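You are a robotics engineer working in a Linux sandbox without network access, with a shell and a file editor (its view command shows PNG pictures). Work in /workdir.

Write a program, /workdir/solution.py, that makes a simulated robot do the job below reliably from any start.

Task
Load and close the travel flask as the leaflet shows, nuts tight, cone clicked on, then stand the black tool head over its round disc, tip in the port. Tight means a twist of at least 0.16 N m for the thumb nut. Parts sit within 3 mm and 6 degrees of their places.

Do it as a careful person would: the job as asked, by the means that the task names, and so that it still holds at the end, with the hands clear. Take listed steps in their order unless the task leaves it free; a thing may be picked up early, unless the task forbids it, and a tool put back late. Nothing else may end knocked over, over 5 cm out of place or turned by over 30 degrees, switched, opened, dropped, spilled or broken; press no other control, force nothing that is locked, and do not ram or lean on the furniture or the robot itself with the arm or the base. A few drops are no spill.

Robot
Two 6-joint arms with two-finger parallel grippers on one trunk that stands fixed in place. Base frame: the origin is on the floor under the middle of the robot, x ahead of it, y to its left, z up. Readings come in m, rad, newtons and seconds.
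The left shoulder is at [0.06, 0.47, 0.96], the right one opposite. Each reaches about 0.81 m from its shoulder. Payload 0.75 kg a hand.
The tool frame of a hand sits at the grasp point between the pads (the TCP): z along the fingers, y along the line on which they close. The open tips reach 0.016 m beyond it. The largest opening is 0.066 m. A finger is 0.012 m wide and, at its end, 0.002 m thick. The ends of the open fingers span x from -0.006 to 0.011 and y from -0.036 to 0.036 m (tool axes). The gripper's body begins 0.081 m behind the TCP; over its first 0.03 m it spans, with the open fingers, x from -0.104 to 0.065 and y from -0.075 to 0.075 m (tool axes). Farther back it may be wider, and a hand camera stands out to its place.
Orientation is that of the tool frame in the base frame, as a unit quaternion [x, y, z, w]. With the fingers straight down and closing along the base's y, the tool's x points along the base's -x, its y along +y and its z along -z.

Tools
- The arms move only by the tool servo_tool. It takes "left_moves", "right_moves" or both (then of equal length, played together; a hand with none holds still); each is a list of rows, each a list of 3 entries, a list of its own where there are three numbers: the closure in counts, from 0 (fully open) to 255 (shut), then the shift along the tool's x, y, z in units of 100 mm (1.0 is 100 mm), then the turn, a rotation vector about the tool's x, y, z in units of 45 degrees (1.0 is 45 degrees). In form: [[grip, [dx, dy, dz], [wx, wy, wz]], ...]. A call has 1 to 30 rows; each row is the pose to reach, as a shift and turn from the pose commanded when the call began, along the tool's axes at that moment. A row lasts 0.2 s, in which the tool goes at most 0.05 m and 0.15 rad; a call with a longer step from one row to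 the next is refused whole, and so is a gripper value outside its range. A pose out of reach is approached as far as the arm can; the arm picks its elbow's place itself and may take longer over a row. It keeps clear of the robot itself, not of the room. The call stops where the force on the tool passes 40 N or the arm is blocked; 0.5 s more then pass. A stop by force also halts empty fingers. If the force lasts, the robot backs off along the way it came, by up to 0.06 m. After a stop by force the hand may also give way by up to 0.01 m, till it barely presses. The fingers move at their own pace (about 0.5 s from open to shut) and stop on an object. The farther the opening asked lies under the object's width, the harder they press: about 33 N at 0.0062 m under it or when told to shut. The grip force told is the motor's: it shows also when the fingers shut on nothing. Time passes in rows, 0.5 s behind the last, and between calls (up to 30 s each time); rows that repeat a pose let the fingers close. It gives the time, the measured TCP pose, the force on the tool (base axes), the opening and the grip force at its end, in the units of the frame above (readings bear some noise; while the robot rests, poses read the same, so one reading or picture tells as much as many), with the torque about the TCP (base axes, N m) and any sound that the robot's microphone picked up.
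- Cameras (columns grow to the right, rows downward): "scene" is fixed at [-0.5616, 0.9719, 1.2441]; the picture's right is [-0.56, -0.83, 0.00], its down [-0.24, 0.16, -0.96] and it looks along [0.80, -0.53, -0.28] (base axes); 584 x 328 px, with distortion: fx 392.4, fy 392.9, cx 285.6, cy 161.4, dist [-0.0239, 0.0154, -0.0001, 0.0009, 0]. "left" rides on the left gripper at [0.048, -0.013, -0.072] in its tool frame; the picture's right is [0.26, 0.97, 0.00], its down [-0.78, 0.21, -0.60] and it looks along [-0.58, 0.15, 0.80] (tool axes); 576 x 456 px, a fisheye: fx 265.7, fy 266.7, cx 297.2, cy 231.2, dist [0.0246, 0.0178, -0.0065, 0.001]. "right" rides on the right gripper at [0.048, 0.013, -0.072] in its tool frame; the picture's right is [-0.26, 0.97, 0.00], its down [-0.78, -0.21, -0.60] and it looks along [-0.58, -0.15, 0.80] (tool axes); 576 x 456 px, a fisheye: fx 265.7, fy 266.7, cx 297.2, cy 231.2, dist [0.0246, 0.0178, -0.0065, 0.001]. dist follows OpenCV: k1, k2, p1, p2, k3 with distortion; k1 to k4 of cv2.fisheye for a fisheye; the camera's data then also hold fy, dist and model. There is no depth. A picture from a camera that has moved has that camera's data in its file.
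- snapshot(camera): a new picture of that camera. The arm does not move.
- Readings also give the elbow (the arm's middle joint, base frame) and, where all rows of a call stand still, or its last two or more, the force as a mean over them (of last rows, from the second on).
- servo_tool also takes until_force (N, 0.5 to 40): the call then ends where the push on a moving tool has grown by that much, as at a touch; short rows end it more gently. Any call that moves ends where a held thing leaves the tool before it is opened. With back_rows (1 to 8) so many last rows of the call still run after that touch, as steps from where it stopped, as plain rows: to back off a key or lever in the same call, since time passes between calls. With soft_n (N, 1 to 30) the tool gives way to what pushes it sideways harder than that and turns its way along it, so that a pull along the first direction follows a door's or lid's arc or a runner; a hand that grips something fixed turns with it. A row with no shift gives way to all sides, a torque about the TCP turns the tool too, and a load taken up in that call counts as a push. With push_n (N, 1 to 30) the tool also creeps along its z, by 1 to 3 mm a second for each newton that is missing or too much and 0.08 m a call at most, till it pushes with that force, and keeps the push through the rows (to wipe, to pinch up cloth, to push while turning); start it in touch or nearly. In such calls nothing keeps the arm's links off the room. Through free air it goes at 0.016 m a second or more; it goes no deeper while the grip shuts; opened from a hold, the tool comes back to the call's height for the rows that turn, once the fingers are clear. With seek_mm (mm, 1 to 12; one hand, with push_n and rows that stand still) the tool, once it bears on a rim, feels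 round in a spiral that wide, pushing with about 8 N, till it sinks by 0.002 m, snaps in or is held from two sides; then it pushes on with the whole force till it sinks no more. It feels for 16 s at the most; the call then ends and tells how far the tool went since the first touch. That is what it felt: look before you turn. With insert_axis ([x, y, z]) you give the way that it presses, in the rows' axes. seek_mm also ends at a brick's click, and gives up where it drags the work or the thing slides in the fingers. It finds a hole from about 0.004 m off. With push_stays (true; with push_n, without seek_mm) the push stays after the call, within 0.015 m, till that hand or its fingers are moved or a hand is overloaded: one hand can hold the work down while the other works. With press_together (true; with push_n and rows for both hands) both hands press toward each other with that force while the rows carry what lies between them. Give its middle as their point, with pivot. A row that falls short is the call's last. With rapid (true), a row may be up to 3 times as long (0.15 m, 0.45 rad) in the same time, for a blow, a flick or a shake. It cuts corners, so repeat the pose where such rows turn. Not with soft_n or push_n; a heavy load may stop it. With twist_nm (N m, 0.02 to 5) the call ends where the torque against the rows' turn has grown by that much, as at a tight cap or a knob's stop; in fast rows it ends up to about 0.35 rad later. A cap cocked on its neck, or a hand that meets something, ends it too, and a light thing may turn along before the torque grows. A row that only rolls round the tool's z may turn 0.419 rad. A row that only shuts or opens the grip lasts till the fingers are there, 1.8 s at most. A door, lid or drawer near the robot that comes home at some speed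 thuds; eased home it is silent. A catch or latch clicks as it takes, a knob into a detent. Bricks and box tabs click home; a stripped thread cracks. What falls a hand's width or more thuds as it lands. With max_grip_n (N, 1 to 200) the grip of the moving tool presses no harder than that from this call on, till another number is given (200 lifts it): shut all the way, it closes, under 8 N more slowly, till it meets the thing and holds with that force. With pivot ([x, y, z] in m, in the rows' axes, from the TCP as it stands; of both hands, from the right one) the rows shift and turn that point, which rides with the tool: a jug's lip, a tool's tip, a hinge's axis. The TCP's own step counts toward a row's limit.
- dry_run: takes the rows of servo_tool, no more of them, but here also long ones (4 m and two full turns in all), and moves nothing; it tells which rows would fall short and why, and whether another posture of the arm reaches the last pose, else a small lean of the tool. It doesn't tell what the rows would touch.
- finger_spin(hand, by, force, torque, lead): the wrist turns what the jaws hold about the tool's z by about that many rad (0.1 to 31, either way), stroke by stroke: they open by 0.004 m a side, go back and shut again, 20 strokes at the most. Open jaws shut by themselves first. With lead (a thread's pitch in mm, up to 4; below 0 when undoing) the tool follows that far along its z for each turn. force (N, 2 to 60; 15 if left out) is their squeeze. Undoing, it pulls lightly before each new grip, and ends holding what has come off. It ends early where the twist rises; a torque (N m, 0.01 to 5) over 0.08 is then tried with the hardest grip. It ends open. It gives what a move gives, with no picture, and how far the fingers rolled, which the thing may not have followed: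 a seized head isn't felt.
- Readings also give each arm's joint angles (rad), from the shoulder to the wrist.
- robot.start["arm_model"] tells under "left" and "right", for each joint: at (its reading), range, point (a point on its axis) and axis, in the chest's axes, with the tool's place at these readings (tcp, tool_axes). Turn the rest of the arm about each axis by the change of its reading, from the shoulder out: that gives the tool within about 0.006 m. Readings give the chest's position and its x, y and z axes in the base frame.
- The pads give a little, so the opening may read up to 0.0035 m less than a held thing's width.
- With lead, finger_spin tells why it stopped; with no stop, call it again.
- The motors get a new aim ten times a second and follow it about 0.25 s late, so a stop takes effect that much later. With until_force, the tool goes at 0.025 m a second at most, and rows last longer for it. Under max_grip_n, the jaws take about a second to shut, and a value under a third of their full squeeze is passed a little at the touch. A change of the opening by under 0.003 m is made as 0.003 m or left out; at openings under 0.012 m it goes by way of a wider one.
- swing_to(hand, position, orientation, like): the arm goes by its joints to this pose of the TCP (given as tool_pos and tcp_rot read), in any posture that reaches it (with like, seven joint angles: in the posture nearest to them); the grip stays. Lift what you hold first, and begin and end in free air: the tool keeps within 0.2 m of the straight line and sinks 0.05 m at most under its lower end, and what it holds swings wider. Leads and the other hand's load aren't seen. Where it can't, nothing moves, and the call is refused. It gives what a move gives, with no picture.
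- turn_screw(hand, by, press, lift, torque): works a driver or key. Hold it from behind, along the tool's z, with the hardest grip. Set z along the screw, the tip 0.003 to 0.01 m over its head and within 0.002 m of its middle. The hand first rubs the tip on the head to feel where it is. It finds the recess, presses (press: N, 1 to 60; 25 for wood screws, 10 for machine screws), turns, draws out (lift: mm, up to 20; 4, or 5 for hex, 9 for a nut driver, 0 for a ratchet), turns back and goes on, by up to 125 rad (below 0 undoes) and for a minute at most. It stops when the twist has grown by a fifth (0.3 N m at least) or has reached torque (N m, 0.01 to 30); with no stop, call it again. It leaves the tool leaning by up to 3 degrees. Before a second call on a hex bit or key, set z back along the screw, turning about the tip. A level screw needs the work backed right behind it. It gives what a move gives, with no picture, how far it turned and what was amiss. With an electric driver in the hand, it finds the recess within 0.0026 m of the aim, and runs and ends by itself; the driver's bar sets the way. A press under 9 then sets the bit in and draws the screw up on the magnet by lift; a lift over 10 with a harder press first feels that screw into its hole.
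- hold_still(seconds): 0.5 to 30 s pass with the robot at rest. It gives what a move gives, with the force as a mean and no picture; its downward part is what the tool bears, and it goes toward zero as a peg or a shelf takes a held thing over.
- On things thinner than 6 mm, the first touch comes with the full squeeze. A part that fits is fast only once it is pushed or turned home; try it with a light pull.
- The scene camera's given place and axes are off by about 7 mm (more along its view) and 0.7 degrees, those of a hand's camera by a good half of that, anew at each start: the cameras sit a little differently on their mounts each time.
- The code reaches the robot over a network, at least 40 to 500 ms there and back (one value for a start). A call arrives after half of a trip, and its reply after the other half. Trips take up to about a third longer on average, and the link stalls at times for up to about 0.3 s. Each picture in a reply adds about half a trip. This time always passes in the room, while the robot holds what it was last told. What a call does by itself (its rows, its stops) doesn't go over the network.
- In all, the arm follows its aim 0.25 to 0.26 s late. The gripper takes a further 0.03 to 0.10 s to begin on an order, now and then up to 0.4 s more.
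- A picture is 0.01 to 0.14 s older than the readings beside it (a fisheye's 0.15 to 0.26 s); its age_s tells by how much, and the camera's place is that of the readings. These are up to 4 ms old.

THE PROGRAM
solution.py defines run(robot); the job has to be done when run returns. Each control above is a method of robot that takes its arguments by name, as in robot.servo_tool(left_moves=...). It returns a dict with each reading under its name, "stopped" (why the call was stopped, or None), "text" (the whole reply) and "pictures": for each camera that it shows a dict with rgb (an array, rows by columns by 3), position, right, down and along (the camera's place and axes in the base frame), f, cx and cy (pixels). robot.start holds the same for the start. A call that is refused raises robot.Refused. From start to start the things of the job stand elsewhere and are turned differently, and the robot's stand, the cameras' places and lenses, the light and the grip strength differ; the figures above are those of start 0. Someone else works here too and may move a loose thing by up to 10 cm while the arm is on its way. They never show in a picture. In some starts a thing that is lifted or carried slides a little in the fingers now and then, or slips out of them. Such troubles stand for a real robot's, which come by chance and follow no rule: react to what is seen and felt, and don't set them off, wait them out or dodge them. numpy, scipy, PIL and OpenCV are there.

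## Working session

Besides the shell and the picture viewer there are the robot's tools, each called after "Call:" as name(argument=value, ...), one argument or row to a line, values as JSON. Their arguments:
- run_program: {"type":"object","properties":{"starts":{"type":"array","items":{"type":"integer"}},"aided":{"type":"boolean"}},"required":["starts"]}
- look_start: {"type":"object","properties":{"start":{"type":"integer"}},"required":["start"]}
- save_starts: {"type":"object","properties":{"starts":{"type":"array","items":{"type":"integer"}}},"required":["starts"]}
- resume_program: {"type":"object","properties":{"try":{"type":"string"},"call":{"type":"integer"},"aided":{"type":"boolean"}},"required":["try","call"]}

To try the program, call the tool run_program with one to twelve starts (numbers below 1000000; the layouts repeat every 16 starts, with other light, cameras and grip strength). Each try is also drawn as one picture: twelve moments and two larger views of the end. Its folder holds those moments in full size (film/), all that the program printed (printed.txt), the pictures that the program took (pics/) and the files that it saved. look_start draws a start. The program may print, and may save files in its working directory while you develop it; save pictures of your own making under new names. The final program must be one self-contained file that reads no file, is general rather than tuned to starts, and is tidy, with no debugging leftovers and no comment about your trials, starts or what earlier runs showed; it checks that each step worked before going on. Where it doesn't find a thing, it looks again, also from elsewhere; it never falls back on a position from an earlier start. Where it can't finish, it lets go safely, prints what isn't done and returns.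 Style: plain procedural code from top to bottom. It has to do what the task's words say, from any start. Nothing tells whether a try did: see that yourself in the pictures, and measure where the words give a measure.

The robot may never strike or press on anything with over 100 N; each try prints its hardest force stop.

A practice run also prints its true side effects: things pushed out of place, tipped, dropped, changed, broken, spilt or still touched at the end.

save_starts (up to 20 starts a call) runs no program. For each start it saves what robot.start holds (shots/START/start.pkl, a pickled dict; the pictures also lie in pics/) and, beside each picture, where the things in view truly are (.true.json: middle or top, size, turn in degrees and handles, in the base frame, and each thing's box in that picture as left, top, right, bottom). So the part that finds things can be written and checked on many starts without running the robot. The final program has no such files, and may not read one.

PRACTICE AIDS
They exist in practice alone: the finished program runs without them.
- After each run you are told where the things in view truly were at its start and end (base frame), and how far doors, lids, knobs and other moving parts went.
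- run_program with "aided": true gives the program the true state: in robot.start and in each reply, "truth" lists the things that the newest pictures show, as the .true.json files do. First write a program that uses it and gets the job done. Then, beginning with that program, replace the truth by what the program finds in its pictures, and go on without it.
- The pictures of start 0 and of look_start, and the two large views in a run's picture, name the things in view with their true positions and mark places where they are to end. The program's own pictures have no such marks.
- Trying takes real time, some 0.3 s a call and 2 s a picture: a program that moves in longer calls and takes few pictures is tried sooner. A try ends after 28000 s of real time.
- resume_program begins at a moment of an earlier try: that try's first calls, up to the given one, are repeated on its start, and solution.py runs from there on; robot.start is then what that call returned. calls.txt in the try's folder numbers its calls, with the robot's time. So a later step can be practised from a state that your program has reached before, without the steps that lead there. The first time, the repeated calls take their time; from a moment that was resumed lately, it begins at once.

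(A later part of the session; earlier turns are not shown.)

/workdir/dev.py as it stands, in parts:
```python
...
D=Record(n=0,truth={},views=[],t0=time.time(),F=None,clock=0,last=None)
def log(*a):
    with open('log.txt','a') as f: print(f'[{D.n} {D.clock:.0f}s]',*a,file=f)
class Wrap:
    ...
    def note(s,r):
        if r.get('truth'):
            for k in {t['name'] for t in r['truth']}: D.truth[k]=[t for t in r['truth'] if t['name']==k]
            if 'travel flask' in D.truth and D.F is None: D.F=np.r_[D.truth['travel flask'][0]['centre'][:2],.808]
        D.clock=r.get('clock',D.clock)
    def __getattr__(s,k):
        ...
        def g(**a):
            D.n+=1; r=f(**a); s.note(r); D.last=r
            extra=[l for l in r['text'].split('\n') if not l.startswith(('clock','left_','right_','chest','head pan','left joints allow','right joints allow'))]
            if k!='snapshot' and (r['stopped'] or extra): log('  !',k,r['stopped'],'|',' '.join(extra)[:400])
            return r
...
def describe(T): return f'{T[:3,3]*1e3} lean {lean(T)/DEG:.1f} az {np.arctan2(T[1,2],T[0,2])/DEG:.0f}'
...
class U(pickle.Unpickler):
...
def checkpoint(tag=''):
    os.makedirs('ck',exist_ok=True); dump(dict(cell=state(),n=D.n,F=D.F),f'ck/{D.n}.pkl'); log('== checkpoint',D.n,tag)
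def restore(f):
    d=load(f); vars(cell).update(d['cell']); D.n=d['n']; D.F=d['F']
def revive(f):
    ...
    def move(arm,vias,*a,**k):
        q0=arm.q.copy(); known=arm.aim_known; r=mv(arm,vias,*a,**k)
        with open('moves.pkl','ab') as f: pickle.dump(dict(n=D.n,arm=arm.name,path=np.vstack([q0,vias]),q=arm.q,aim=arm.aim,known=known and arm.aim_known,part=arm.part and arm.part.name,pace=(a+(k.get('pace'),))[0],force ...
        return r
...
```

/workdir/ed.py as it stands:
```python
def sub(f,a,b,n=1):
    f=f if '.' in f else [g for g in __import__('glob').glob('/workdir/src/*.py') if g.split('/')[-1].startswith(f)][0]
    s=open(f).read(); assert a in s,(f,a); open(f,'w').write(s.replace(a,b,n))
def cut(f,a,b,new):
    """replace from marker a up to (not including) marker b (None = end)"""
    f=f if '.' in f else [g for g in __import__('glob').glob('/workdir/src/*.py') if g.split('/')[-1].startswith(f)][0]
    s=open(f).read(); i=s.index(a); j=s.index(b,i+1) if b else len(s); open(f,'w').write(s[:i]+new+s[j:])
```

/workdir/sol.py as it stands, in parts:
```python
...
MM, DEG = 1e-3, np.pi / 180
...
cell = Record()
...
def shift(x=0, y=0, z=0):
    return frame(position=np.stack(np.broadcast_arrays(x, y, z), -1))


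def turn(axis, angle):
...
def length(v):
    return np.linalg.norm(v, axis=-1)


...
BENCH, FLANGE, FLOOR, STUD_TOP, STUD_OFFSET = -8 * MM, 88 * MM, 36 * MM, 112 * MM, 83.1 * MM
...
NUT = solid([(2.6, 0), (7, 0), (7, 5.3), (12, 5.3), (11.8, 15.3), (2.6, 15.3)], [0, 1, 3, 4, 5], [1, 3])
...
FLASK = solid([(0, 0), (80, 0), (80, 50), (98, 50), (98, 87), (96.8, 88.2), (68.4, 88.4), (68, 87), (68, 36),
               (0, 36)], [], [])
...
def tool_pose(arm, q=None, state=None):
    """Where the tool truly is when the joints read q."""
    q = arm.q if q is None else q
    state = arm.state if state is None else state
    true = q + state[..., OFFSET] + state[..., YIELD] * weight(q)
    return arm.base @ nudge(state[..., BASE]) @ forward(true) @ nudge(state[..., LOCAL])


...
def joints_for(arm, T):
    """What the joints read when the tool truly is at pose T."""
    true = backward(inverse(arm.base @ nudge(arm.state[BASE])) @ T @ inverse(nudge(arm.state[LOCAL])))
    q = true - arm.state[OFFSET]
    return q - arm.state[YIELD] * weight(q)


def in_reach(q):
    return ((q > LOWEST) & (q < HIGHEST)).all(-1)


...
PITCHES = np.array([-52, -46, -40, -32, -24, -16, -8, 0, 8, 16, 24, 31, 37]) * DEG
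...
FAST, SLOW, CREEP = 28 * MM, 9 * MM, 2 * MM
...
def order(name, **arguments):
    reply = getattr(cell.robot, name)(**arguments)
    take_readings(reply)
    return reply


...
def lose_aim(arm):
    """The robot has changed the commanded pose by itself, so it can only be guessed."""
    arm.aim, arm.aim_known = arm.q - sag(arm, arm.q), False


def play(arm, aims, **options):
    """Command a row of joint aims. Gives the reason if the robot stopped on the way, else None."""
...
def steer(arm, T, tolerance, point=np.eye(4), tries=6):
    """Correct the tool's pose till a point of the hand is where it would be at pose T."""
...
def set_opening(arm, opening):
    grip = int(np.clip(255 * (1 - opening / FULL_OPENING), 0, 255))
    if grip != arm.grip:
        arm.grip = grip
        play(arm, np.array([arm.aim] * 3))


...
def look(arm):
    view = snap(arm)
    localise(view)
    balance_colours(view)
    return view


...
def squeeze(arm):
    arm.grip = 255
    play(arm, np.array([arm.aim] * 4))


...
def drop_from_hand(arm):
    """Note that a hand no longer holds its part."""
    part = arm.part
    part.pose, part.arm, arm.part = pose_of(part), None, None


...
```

```bash
cd /workdir; ./L 34 '' 330
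```

```text
199 plan first nut right last False cost 2.13 to [-94.6 -200.1 0. ] lean 1
205 refit first nut [82.3 -294.5 3.1] lean 3.1 az -141 sup 0.87 col 0.92 n 65 chg [-0.9 0.3 2.2 2. -1.8 0. ] | true-est [1. -0.3 -3.7] tilt 0
208 refit first nut [82.2 -294.8 1.9] lean 1.3 az -153 sup 0.76 col 0.92 n 63 chg [-0.1 -0.3 -1.2 -1.3 1.2 -0. ] | true-est [0.9 -0.1 -2.5] tilt 0
209 grip first nut [0.4 -0.3 -0.3 0. 0. 0.2]
213 in hand first nut [81.1 -295.9 27.2] lean 0.9 az -174 sup 0.85 col 0.94 n 39 chg [0.6 0.1 -0.3 -0. -0.1 0. ] | true-est [1. -0.1 -1.9] tilt 1
216 in hand first nut [-96.5 -200.7 26.6] lean 0.3 az 44 sup 0.80 col 0.96 n 39 chg [-0. 0. 0. -0. -0.1 0. ] | true-est [1.4 -0.3 -2.2] tilt 2
218 sunk first nut [0.4 0.8 2.4 0. -0.2 0.3]
218 force first nut [1.6 4.3 10.3]
220 plan first nut left last True cost 0.00 to [0. 83.1 112. ] lean 0
227 refit first nut [-94.2 -199. -0. ] lean 0.0 az -32 sup 0.63 col 0.93 n 65 chg [0.7 -0.6 -2.5 0. 0.2 0. ] | true-est [0.2 0. -0.6] tilt 0
230 refit first nut [-94.5 -198.3 0.1] lean 3.0 az -51 sup 0.63 col 0.87 n 62 chg [0.5 0.6 0.1 2.8 -1.1 -0. ] | true-est [0.2 -0.4 -0.7] tilt 0
232 grip first nut [-0.1 -0.6 -1.8 0.1 -0.1 0.2]
236 in hand first nut [-94.5 -197.4 26.1] lean 2.3 az 10 sup 0.74 col 0.86 n 40 chg [-0. 0.4 0.4 -0.2 -3. 0. ] | true-est [0.2 -0.7 -0.7] tilt 1
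239 in hand first nut [-1.2 83.9 130.9] lean 4.3 az -36 sup 0.73 col 0.49 n 40 chg [-0.5 -0.2 -0.1 0.3 4.1 0. ] | true-est [-0.3 -0.5 -0.5] tilt 2
242 in hand first nut [-2. 82.5 114.9] lean 0.3 az -44 sup 0.82 col 0.44 n 40 chg [-0.1 0. 0.1 -0.1 -0. -0. ] | true-est [-0. -0.5 -0.5] tilt 3
242 hover first nut [-2. -0.6]
245 in hand first nut [0.2 82.4 117.7] lean 0.4 az 144 sup 0.81 col 0.43 n 40 chg [0.1 0. -0.1 -0. -0.3 -0. ] | true-est [-0.2 -0.4 -0.4] tilt 3
245 hover first nut [0.2 -0.7]
245 == checkpoint 245 
246 sunk first nut [-0.5 -0.3 -3.7 -0. -0.1 0. ]
246 force first nut [0.2 -0.6 2.5]
248 in hand first nut [-0.6 83.2 107.3] lean 0.2 az -12 sup 0.73 col 0.52 n 40 chg [-0.1 0. 0.1 -0. 0.1 0. ] | true-est [0.5 -0.2 -1. ] tilt 3
248 (array([0., 83., 114.]), 41.0, 3)
248 == checkpoint 248 
249 ! finger_spin the twist at the wrist rose to the torque asked for | fingers rolled: 0.593 strokes: 2 stopped: the twist at the wrist rose to the torque asked for
251 (array([0., 83., 112.]), 8.0, 0) [-1. 83.1 128.5] lean 179.8 az -86 0.036 [-0.8 0.4 -0.4] [-0.5 0.2 1.7 -0. 1.2 1. ]
252 ! finger_spin the twist at the wrist rose to the torque asked for | fingers rolled: 0.436 strokes: 2 stopped: the twist at the wrist rose to the torque asked for
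254 (array([0., 83., 112.]), -18.0, 0) [-0.1 82.9 128.8] lean 179.3 az -80 0.0562 [2.7 -1.7 0.5] [-0.5 0.2 1.7 -0. 1.2 2. ]
254 == checkpoint 254 
```

```bash
cd /workdir; cat > exp.py <<'E'
from dev import *
def tr(): 
    t=min(D.truth['thumb nut'],key=lambda t:length(t['centre']-D.F-[0,.083,.11])); return (np.array(t['centre'])-D.F)*1e3,t['yaw'],t['tilt'],{k:v for k,v in t.items() if k not in('name','centre','yaw','tilt','size','box')}
def run(robot):
    restore('/workdir/runs/014_start0/ck/254.pkl'); cell.robot=robot
    arm=cell.arms[0]
    for k in range(6):
        r=order('finger_spin',hand=arm.name,by=9.4,force=15,torque=.22,lead=.8); lose_aim(arm); look(arm); log(tr(),describe(tool_pose(arm)),arm.opening,arm.force,arm.q,r['left_ft_torque'])
        if r['stopped']: break
    checkpoint()
E
```

```text
(no output)
```

Call:
resume_program(
  try="014_start0",
  call=254,
  aided=true,
)

```text
start 0: the program ran to its end; ended at 604 s after 9 calls; force stops 0; side effects: dw nut1 is still touched; picture: runs/015_start0/film.png
truly, at the start (base frame, m): orange mini puck middle [0.44, -0.128, 0.83], turned -180.0 degrees; purple mini puck middle [0.51, -0.209, 0.828], turned 44.0 degrees; teal mini puck middle [0.337, -0.16, 0.83], turned -90.0 degrees; small ring lid middle [0.415, 0.405, 0.814], turned -90.0 degrees; small round disc middle [0.46, -0.005, 0.818], turned -90.0 degrees; tool head middle [0.605, -0.004, 0.825], turned 147.0 degrees; thumb nut middle [0.292, -0.094, 0.812], turned 88.0 degrees; thumb nut middle [0.498, -0.115, 0.815], turned -50.0 degrees; port cone middle [0.347, 0.025, 0.821], turned -90.0 degrees; travel flask middle [0.415, 0.18, 0.864], turned -90.0 degrees; flask board middle [0.415, 0.155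, 0.808], turned -90.0 degrees; yellow cable tag middle [0.381, -0.548, 0.825], turned to 0.0 degrees (shut -70.0, open 70.0); small spot lamp middle [0.598, -0.515, 0.943], turned -90.0 degrees
truly, at the end (base frame, m): orange mini puck middle [0.451, 0.179, 0.866], turned -88.0 degrees; purple mini puck middle [0.396, 0.212, 0.866], turned 162.0 degrees; teal mini puck middle [0.396, 0.148, 0.866], turned 163.0 degrees; small ring lid middle [0.415, 0.179, 0.902], turned -90.0 degrees; small round disc middle [0.46, -0.005, 0.818], turned -90.0 degrees; tool head middle [0.605, -0.004, 0.825], turned 147.0 degrees; thumb nut middle [0.292, -0.094, 0.812], turned 88.0 degrees; thumb nut middle [0.415, 0.263, 0.918], turned 123.0 degrees; port cone middle [0.347, 0.025, 0.821], turned -90.0 degrees; travel flask middle [0.415, 0.18, 0.864], turned -90.0 degrees; flask board middle [0.415, 0.155, 0.808], turned -90.0 degrees; red sample pin middle [0.61, 0.419, 0.831], turned -90.0 degrees; red sample puck middle [0.61, 0.44, 0.812], turned -90.0 degrees; blue sample pin middle [0.63, 0.434, 0.831], turned -90.0 degrees; left shutter button middle [0.738, 0.28, 0.863], slid to -0.0 (shut 0.0, open 0.003); right shutter button middle [0.738, 0.19, 0.863], slid to -0.0 (shut 0.0, open 0.003)
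truly, parts that move: yellow cable tag turns from -70 (shut) to 70 (open) degrees: 0 at the start, 0 to 0 on the way, 0 at the end; right mirror knob turns from -150 (shut) to 150 (open) degrees: 40 at the start, 40 to 40 on the way, 40 at the end; left mirror knob turns from -150 (shut) to 150 (open) degrees: 0 at the start, 0 to 0 on the way, 0 at the end; scan button slides from 0 (shut) to 3 (open) mm: -0 at the start, -0 to -0 on the way, -0 at the end; left shutter button slides from 0 (shut) to 3 (open) mm: -0 at the start, -0 to -0 on the way, -0 at the end; right shutter button slides from 0 (shut) to 3 (open) mm: -0 at the start, -0 to -0 on the way, -0 at the end; cream cable tag turns from -70 (shut) to 70 (open) degrees: -0 at the start, -0 to -0 on the way, -0 at the end
calls 263 clock 604.3 cpu 0
```

```bash
cd /workdir; ./L 34 '' 330; tail -20 runs/015*/calls.txt | cut -c1-150 | grep spin
```

```text
255 ! finger_spin None | fingers rolled: 9.407 strokes: 4
257 (array([0., 83., 111.]), 162.0, 0, {'foot_top_z': [0.912, 0.927]}) [0.4 83.5 127.1] lean 179.5 az -63 0.0569 [0.4 -0.3 0.3] [-0.5 0.2 1.7 -0. 1.2 2. ] [0.07, 0.06, 0.01]
258 ! finger_spin None | fingers rolled: 6.981 strokes: 6
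260 (array([0., 83., 110.]), 125.0, 0, {'foot_top_z': [0.911, 0.926]}) [0.2 82.9 125.8] lean 179.5 az -79 0.0562 [1.8 -1.5 0.2] [-0.5 0.2 1.7 -0. 1.2 2.7] [0.11, 0.07, 0.04]
261 ! finger_spin the arm has no room for the strokes | fingers rolled: 0.052 strokes: 3 stopped: the arm has no room for the strokes
263 (array([0., 83., 110.]), 123.0, 0, {'foot_top_z': [0.911, 0.926]}) [-1.4 83.5 125.4] lean 179.4 az 71 0.0227 [4.9 -3. 0.2] [-0.5 0.2 1.7 0. 1.2 2.9] [0.11, 0.07, 0.1]
263 == checkpoint 263 
249 442.6 s finger_spin
252 463.6 s finger_spin
255 511.4 s finger_spin
258 576.5 s finger_spin
261 603.2 s finger_spin
```

```bash
cd /workdir
cat > exp.py <<'E'
from dev import *
def tr(): 
    t=min(D.truth['thumb nut'],key=lambda t:length(t['centre']-D.F-[0,.083,.11])); return (np.array(t['centre'])-D.F)*1e3,t['yaw'],t['tilt'],t['foot_top_z'][0]
def run(robot):
    restore('/workdir/runs/014_start0/ck/248.pkl'); cell.robot=robot
    arm=cell.arms[0]; part=arm.part; drop_from_hand(arm); set_opening(arm,NUT.opening); look(arm); log(tr())
    seat=shift(0,STUD_OFFSET,101*MM); g=NUT.grips[PITCHES==0][0]
    A=np.arange(720,0,-5)*DEG; T=seat@turn(Z,A)@g; q=joints_for(arm,T); i=np.argmin(q[:72,5]); idx=np.arange(i+2,i+68); log(q[idx[[0,-1]]],in_reach(q[idx]).all())
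    for k in range(9):
        move(arm,[joints_for(arm,T[idx[0]])],FAST); squeeze(arm); w=arm.opening
        s=move(arm,joints_for(arm,T[idx[1:]]),FAST,twist_nm=.2)
        log(k,s,'roll',round(arm.q[5],3),'aim',round(arm.aim[5],3),D.last['left_ft_torque'],arm.force,w,D.last['left_gripper_force']); set_opening(arm,NUT.opening); look(arm); log(tr(),describe(tool_pose(arm)))
        if s: break
    checkpoint()
E
```

```text
(no output)
```

Call:
resume_program(
  try="014_start0",
  call=248,
  aided=true,
)

```text
start 0: the program ran to its end; ended at 703 s after 85 calls; force stops 0; side effects: none; picture: runs/016_start0/film.png
truly, at the start (base frame, m): orange mini puck middle [0.44, -0.128, 0.83], turned -180.0 degrees; purple mini puck middle [0.51, -0.209, 0.828], turned 44.0 degrees; teal mini puck middle [0.337, -0.16, 0.83], turned -90.0 degrees; small ring lid middle [0.415, 0.405, 0.814], turned -90.0 degrees; small round disc middle [0.46, -0.005, 0.818], turned -90.0 degrees; tool head middle [0.605, -0.004, 0.825], turned 147.0 degrees; thumb nut middle [0.292, -0.094, 0.812], turned 88.0 degrees; thumb nut middle [0.498, -0.115, 0.815], turned -50.0 degrees; port cone middle [0.347, 0.025, 0.821], turned -90.0 degrees; travel flask middle [0.415, 0.18, 0.864], turned -90.0 degrees; flask board middle [0.415, 0.155, 0.808], turned -90.0 degrees; yellow cable tag middle [0.381, -0.548, 0.825], turned to 0.0 degrees (shut -70.0, open 70.0); small spot lamp middle [0.598, -0.515, 0.943], turned -90.0 degrees
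truly, at the end (base frame, m): orange mini puck middle [0.448, 0.186, 0.866], turned -83.0 degrees; purple mini puck middle [0.392, 0.214, 0.866], turned 167.0 degrees; teal mini puck middle [0.396, 0.151, 0.866], turned 167.0 degrees; small ring lid middle [0.412, 0.183, 0.902], turned -85.0 degrees; small round disc middle [0.46, -0.005, 0.818], turned -90.0 degrees; tool head middle [0.605, -0.004, 0.825], turned 147.0 degrees; thumb nut middle [0.292, -0.094, 0.812], turned 88.0 degrees; thumb nut middle [0.406, 0.267, 0.915], turned 12.0 degrees; port cone middle [0.347, 0.025, 0.821], turned -90.0 degrees; travel flask middle [0.412, 0.184, 0.864], turned -86.0 degrees; flask board middle [0.415, 0.155, 0.808], turned -90.0 degrees; red sample pin middle [0.61, 0.419, 0.831], turned -90.0 degrees; red sample puck middle [0.61, 0.44, 0.812], turned -90.0 degrees; blue sample pin middle [0.63, 0.434, 0.831], turned -90.0 degrees; left shutter button middle [0.738, 0.28, 0.863], slid to -0.0 (shut 0.0, open 0.003); right shutter button middle [0.738, 0.19, 0.863], slid to -0.0 (shut 0.0, open 0.003)
truly, parts that move: yellow cable tag turns from -70 (shut) to 70 (open) degrees: 0 at the start, 0 to 0 on the way, 0 at the end; right mirror knob turns from -150 (shut) to 150 (open) degrees: 40 at the start, 40 to 40 on the way, 40 at the end; left mirror knob turns from -150 (shut) to 150 (open) degrees: 0 at the start, 0 to 0 on the way, 0 at the end; scan button slides from 0 (shut) to 3 (open) mm: -0 at the start, -0 to -0 on the way, -0 at the end; left shutter button slides from 0 (shut) to 3 (open) mm: -0 at the start, -0 to -0 on the way, -0 at the end; right shutter button slides from 0 (shut) to 3 (open) mm: -0 at the start, -0 to -0 on the way, -0 at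 the end; x-ray off button slides from 0 (shut) to 3 (open) mm: -0 at the start, -0 to -0 on the way, -0 at the end
calls 333 clock 702.7 cpu 2
```

```bash
cd /workdir; ./L 34 '' 330
```

```text
251 (array([0., 83., 112.]), 41.0, 0, 0.913)
251 [[-0.5 0.2 1.7 -0. 1.2 -2.9]
 [-0.5 0.2 1.7 0. 1.2 2.8]] True
258 0 None roll 2.773 aim 2.777 [0.01, -0.02, 0.09] [3. -1.6 -3.4] 0.0227 32.7
261 (array([-1., 83., 112.]), 76.0, 0, 0.912) [-2.4 83.9 118.9] lean 179.4 az 135
270 1 None roll 2.77 aim 2.78 [-0.1, 0.16, 0.07] [2. -1.7 6.8] 0.0223 33.1
273 (array([0., 83., 111.]), 112.0, 0, 0.911) [3. 84.2 122.6] lean 179.3 az -28
282 2 None roll 2.773 aim 2.782 [0.02, -0.01, 0.09] [3.3 -1.3 -5.3] 0.0223 32.8
285 (array([-1., 83., 110.]), 149.0, 0, 0.911) [-2.2 84.9 118.2] lean 179.2 az 141
294 3 None roll 2.77 aim 2.782 [-0.1, 0.11, 0.08] [10.6 -4.5 -0.1] 0.0223 33.0
297 (array([0., 83., 109.]), -175.0, 0, 0.91) [2.9 84.2 122.1] lean 179.4 az -20
306 4 None roll 2.777 aim 2.781 [-0.18, -0.03, 0.09] [3. -0.7 0.2] 0.0227 33.3
309 (array([0., 83., 109.]), -137.0, 0, 0.909) [-1.6 83.8 121.2] lean 179.6 az 151
318 5 None roll 2.773 aim 2.781 [-0.09, 0.03, 0.09] [5.2 -2.4 0. ] 0.0227 33.2
321 (array([0., 83., 108.]), -101.0, 0, 0.908) [-1.1 84.8 120.4] lean 179.7 az 138
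330 ! servo_tool stopped in row 3 (left hand): the held thing left the tool; the commanded pose is now the measured one | stopped in row 3 (left hand): the held thing left the tool; the commanded pose is now the measured one
330 6 stopped in row 3 (left hand): the held thing left the tool; the commanded pose is now the measured one roll 2.779 aim 2.779 [0.1, 0.02, 0.01] [11.1 -4.2 -3.7] 0.0223 25.4
333 (array([-9., 87., 107.]), 12.0, 0, 0.908) [7.1 84.7 124.2] lean 178.4 az -9
333 == checkpoint 333 
```

```bash
cd /workdir
python3 - <<'E'
from ed import *
sub('dev.py',"D.n=d['n']; D.F=d['F']","D.n=d.get('n') or int(f[-8:-4]); D.F=d['F']")
E
cat > exp.py <<'E'
from dev import *
def tr(): 
    t=min(D.truth['thumb nut'],key=lambda t:length(t['centre']-D.F-[0,.083,.11])); return (np.array(t['centre'])-D.F)*1e3,t['yaw'],t['foot_top_z'][0],D.truth['travel flask'][0]['yaw']
def run(robot):
    restore('/workdir/runs/016_start0/lk/0321.pkl'); cell.robot=robot
    arm=cell.arms[0]
    seat=shift(0,STUD_OFFSET,101*MM); g=NUT.grips[PITCHES==0][0]
    A=np.arange(720,0,-5)*DEG; T=seat@turn(Z,A)@g; q=joints_for(arm,T); i=np.argmin(q[:72,5]); idx=np.arange(i+2,i+68)
    move(arm,[joints_for(arm,T[idx[0]])],FAST); look(arm); steer(arm,T[idx[0]],.8*MM); log(describe(tool_pose(arm))); squeeze(arm); checkpoint()
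    for k in range(22):
        d=.5 if k<6 else .12; r=np.eye(6)[5]
        s=play(arm,arm.aim+r*np.r_[np.linspace(0,d,6)[1:],d,d][:,None]); look(arm)
        log(k,s,f'roll {arm.q[5]:.3f} lag {1e3*(arm.aim[5]-arm.q[5]):.0f} tz {D.last.get("left_ft_torque")}',arm.force,arm.opening,tr(),tool_pose(arm)[:3,3]*1e3)
        if s: break
E
python3 - <<'E'
from ed import *
sub('dev.py',"s.note(r); D.last=r","s.note(r); D.last=r if k!='snapshot' else D.last")
E
```

```text
(no output)
```

Call:
resume_program(
  try="016_start0",
  call=321,
  aided=true,
)

```text
start 0: the program ran to its end; ended at 750 s after 74 calls; force stops 0; side effects: dw nut1 is still touched; picture: runs/017_start0/film.png
truly, at the start (base frame, m): orange mini puck middle [0.44, -0.128, 0.83], turned -180.0 degrees; purple mini puck middle [0.51, -0.209, 0.828], turned 44.0 degrees; teal mini puck middle [0.337, -0.16, 0.83], turned -90.0 degrees; small ring lid middle [0.415, 0.405, 0.814], turned -90.0 degrees; small round disc middle [0.46, -0.005, 0.818], turned -90.0 degrees; tool head middle [0.605, -0.004, 0.825], turned 147.0 degrees; thumb nut middle [0.292, -0.094, 0.812], turned 88.0 degrees; thumb nut middle [0.498, -0.115, 0.815], turned -50.0 degrees; port cone middle [0.347, 0.025, 0.821], turned -90.0 degrees; travel flask middle [0.415, 0.18, 0.864], turned -90.0 degrees; flask board middle [0.415, 0.155, 0.808], turned -90.0 degrees; yellow cable tag middle [0.381, -0.548, 0.825], turned to 0.0 degrees (shut -70.0, open 70.0); small spot lamp middle [0.598, -0.515, 0.943], turned -90.0 degrees
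truly, at the end (base frame, m): orange mini puck middle [0.451, 0.179, 0.866], turned -88.0 degrees; purple mini puck middle [0.396, 0.212, 0.866], turned 162.0 degrees; teal mini puck middle [0.396, 0.148, 0.866], turned 163.0 degrees; small ring lid middle [0.415, 0.179, 0.902], turned -90.0 degrees; small round disc middle [0.46, -0.005, 0.818], turned -90.0 degrees; tool head middle [0.605, -0.004, 0.825], turned 147.0 degrees; thumb nut middle [0.292, -0.094, 0.812], turned 88.0 degrees; thumb nut middle [0.414, 0.263, 0.915], turned 9.0 degrees; port cone middle [0.347, 0.025, 0.821], turned -90.0 degrees; travel flask middle [0.415, 0.18, 0.864], turned -90.0 degrees; flask board middle [0.415, 0.155, 0.808], turned -90.0 degrees; red sample pin middle [0.61, 0.419, 0.831], turned -90.0 degrees; red sample puck middle [0.61, 0.44, 0.812], turned -90.0 degrees; blue sample pin middle [0.63, 0.434, 0.831], turned -90.0 degrees; left shutter button middle [0.738, 0.28, 0.863], slid to -0.0 (shut 0.0, open 0.003); right shutter button middle [0.738, 0.19, 0.863], slid to -0.0 (shut 0.0, open 0.003)
truly, parts that move: yellow cable tag turns from -70 (shut) to 70 (open) degrees: 0 at the start, 0 to 0 on the way, 0 at the end; left shutter button slides from 0 (shut) to 3 (open) mm: -0 at the start, -0 to -0 on the way, -0 at the end; right shutter button slides from 0 (shut) to 3 (open) mm: -0 at the start, -0 to -0 on the way, -0 at the end
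calls 395 clock 750.1 cpu 2
```

```bash
cd /workdir; ./L 34 '' 330
```

```text
328 [-0.2 82.3 121.1] lean 179.8 az 1
329 == checkpoint 329 
332 0 None roll -2.407 lag 6 tz [0.05, 0.01, 0.05] [-0.2 -0.6 5.5] 0.0223 (array([0., 83., 108.]), -129.0, 0.908, -90.0) [0.1 82.8 120.8]
335 1 None roll -1.906 lag 5 tz [0.06, -0.05, 0.11] [-0.3 -0.6 5.1] 0.0223 (array([0., 83., 108.]), -158.0, 0.908, -90.0) [-0.4 82.8 121.1]
338 2 None roll -1.405 lag 4 tz [0.01, -0.02, 0.09] [-0.1 -0.5 5.6] 0.0223 (array([0., 83., 108.]), 174.0, 0.908, -90.0) [-0.6 83.2 120.5]
341 3 None roll -0.904 lag 3 tz [0.05, -0.12, 0.09] [-0.5 -0.2 3.2] 0.0223 (array([0., 83., 108.]), 145.0, 0.908, -90.0) [-1. 83.4 120.3]
344 4 None roll -0.405 lag 4 tz [-0.02, -0.11, 0.11] [-2.9 1.1 1.8] 0.0223 (array([0., 83., 108.]), 116.0, 0.908, -90.0) [-1.1 83.6 120.4]
347 5 None roll 0.093 lag 6 tz [-0.09, -0.03, 0.08] [-2.4 1.7 3.8] 0.0223 (array([0., 83., 108.]), 88.0, 0.908, -90.0) [-1.4 83.3 120.7]
350 6 None roll 0.211 lag 8 tz [-0.05, -0.08, 0.07] [-2.3 1.3 3.9] 0.0223 (array([0., 83., 108.]), 81.0, 0.908, -90.0) [-1.5 83.3 120.3]
353 7 None roll 0.337 lag 2 tz [-0.1, -0.02, 0.11] [-2.5 1.4 4. ] 0.0223 (array([0., 83., 108.]), 74.0, 0.908, -90.0) [-1.4 83.4 120.1]
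356 8 None roll 0.452 lag 7 tz [-0.03, -0.03, 0.06] [0.4 -0.2 3.1] 0.0223 (array([0., 83., 108.]), 67.0, 0.908, -90.0) [-1.3 83.4 120. ]
359 9 None roll 0.574 lag 5 tz [-0.05, -0.03, 0.07] [0.5 -0.6 3.2] 0.0223 (array([0., 83., 108.]), 60.0, 0.908, -90.0) [-1.3 83.5 119.9]
362 10 None roll 0.691 lag 8 tz [-0.07, -0.13, 0.09] [-2.4 0.8 2.2] 0.0223 (array([0., 83., 107.]), 54.0, 0.908, -90.0) [-1.2 83.5 119.9]
365 11 None roll 0.812 lag 7 tz [-0.05, -0.05, 0.08] [-2.5 1.5 4.2] 0.0223 (array([0., 83., 107.]), 47.0, 0.908, -90.0) [-1.1 83.6 120. ]
368 12 None roll 0.930 lag 9 tz [-0.03, -0.04, 0.14] [-2.4 1.3 4.2] 0.0223 (array([0., 83., 107.]), 40.0, 0.908, -90.0) [-1. 83.7 120. ]
371 13 None roll 1.054 lag 5 tz [-0.05, -0.1, 0.08] [-2.4 0.8 2. ] 0.0223 (array([0., 83., 107.]), 33.0, 0.908, -90.0) [-0.9 83.7 120. ]
374 14 None roll 1.173 lag 6 tz [-0.05, -0.06, 0.14] [-2.4 1.2 2.2] 0.0223 (array([0., 83., 107.]), 26.0, 0.908, -90.0) [-0.7 83.8 120. ]
377 15 None roll 1.292 lag 7 tz [0.0, 0.0, 0.16] [0.7 -0.3 3.3] 0.0223 (array([0., 83., 107.]), 19.0, 0.908, -90.0) [-0.5 83.7 119.9]
380 16 None roll 1.415 lag 4 tz [0.04, -0.06, 0.18] [0.5 -0.9 3.1] 0.0223 (array([0., 83., 107.]), 13.0, 0.908, -90.0) [-0.3 83.8 119.9]
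383 17 None roll 1.532 lag 7 tz [0.07, 0.06, 0.2] [0.8 -0.3 3.3] 0.0227 (array([0., 83., 107.]), 10.0, 0.908, -90.0) [0.2 84.3 119.9]
386 18 None roll 1.653 lag 6 tz [-0.01, 0.03, 0.2] [1.2 0.1 3. ] 0.0223 (array([0., 83., 107.]), 9.0, 0.908, -90.0) [1.2 85.2 119.9]
389 19 None roll 1.772 lag 7 tz [0.04, 0.12, 0.2] [1.7 0.1 5.3] 0.0223 (array([0., 83., 107.]), 9.0, 0.908, -90.0) [2.5 85.9 119.8]
392 20 None roll 1.890 lag 9 tz [-0.28, -0.28, 0.16] [-0.2 1.9 -0. ] 0.0216 (array([0., 83., 107.]), 9.0, 0.908, -90.0) [3.9 86.8 119.9]
395 21 None roll 2.016 lag 3 tz [0.17, -0.09, 0.14] [4.1 -0.7 2.5] 0.0209 (array([-1., 83., 107.]), 9.0, 0.908, -90.0) [5.4 87.1 119.9]
```

```bash
cd /workdir && ls && wc -l src/*.py
```

```text
L
T_005_start12.pkl
T_005_start9.pkl
__pycache__
ba.py
ba_cams.pkl
build.py
dev.py
ed.py
exp.py
exp_cal.py
exp_fric.py
geo.py
kin.py
m1.pkl
m1.py
m10.py
m11.py
m12.py
m13.py
m2.py
m3.py
m4.py
m5.py
m6.py
m7.py
m8.py
m9.py
meas.py
mont.py
pics
plot.py
runs
shots
show.py
sol.py
solution.py
src
start0
t1.py
t2.py
t3.py
t4.py
t5.py
t6.py
t7.py
t8.py
tomo.py
v
  115 src/a_geometry.py
  156 src/b_shapes.py
  113 src/c_arm.py
  220 src/d_vision.py
  144 src/e_parts.py
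  123 src/f_plan.py
  142 src/g_motion.py
  160 src/h_looking.py
  140 src/i_handling.py
   12 src/j_job.py
 1325 total
```

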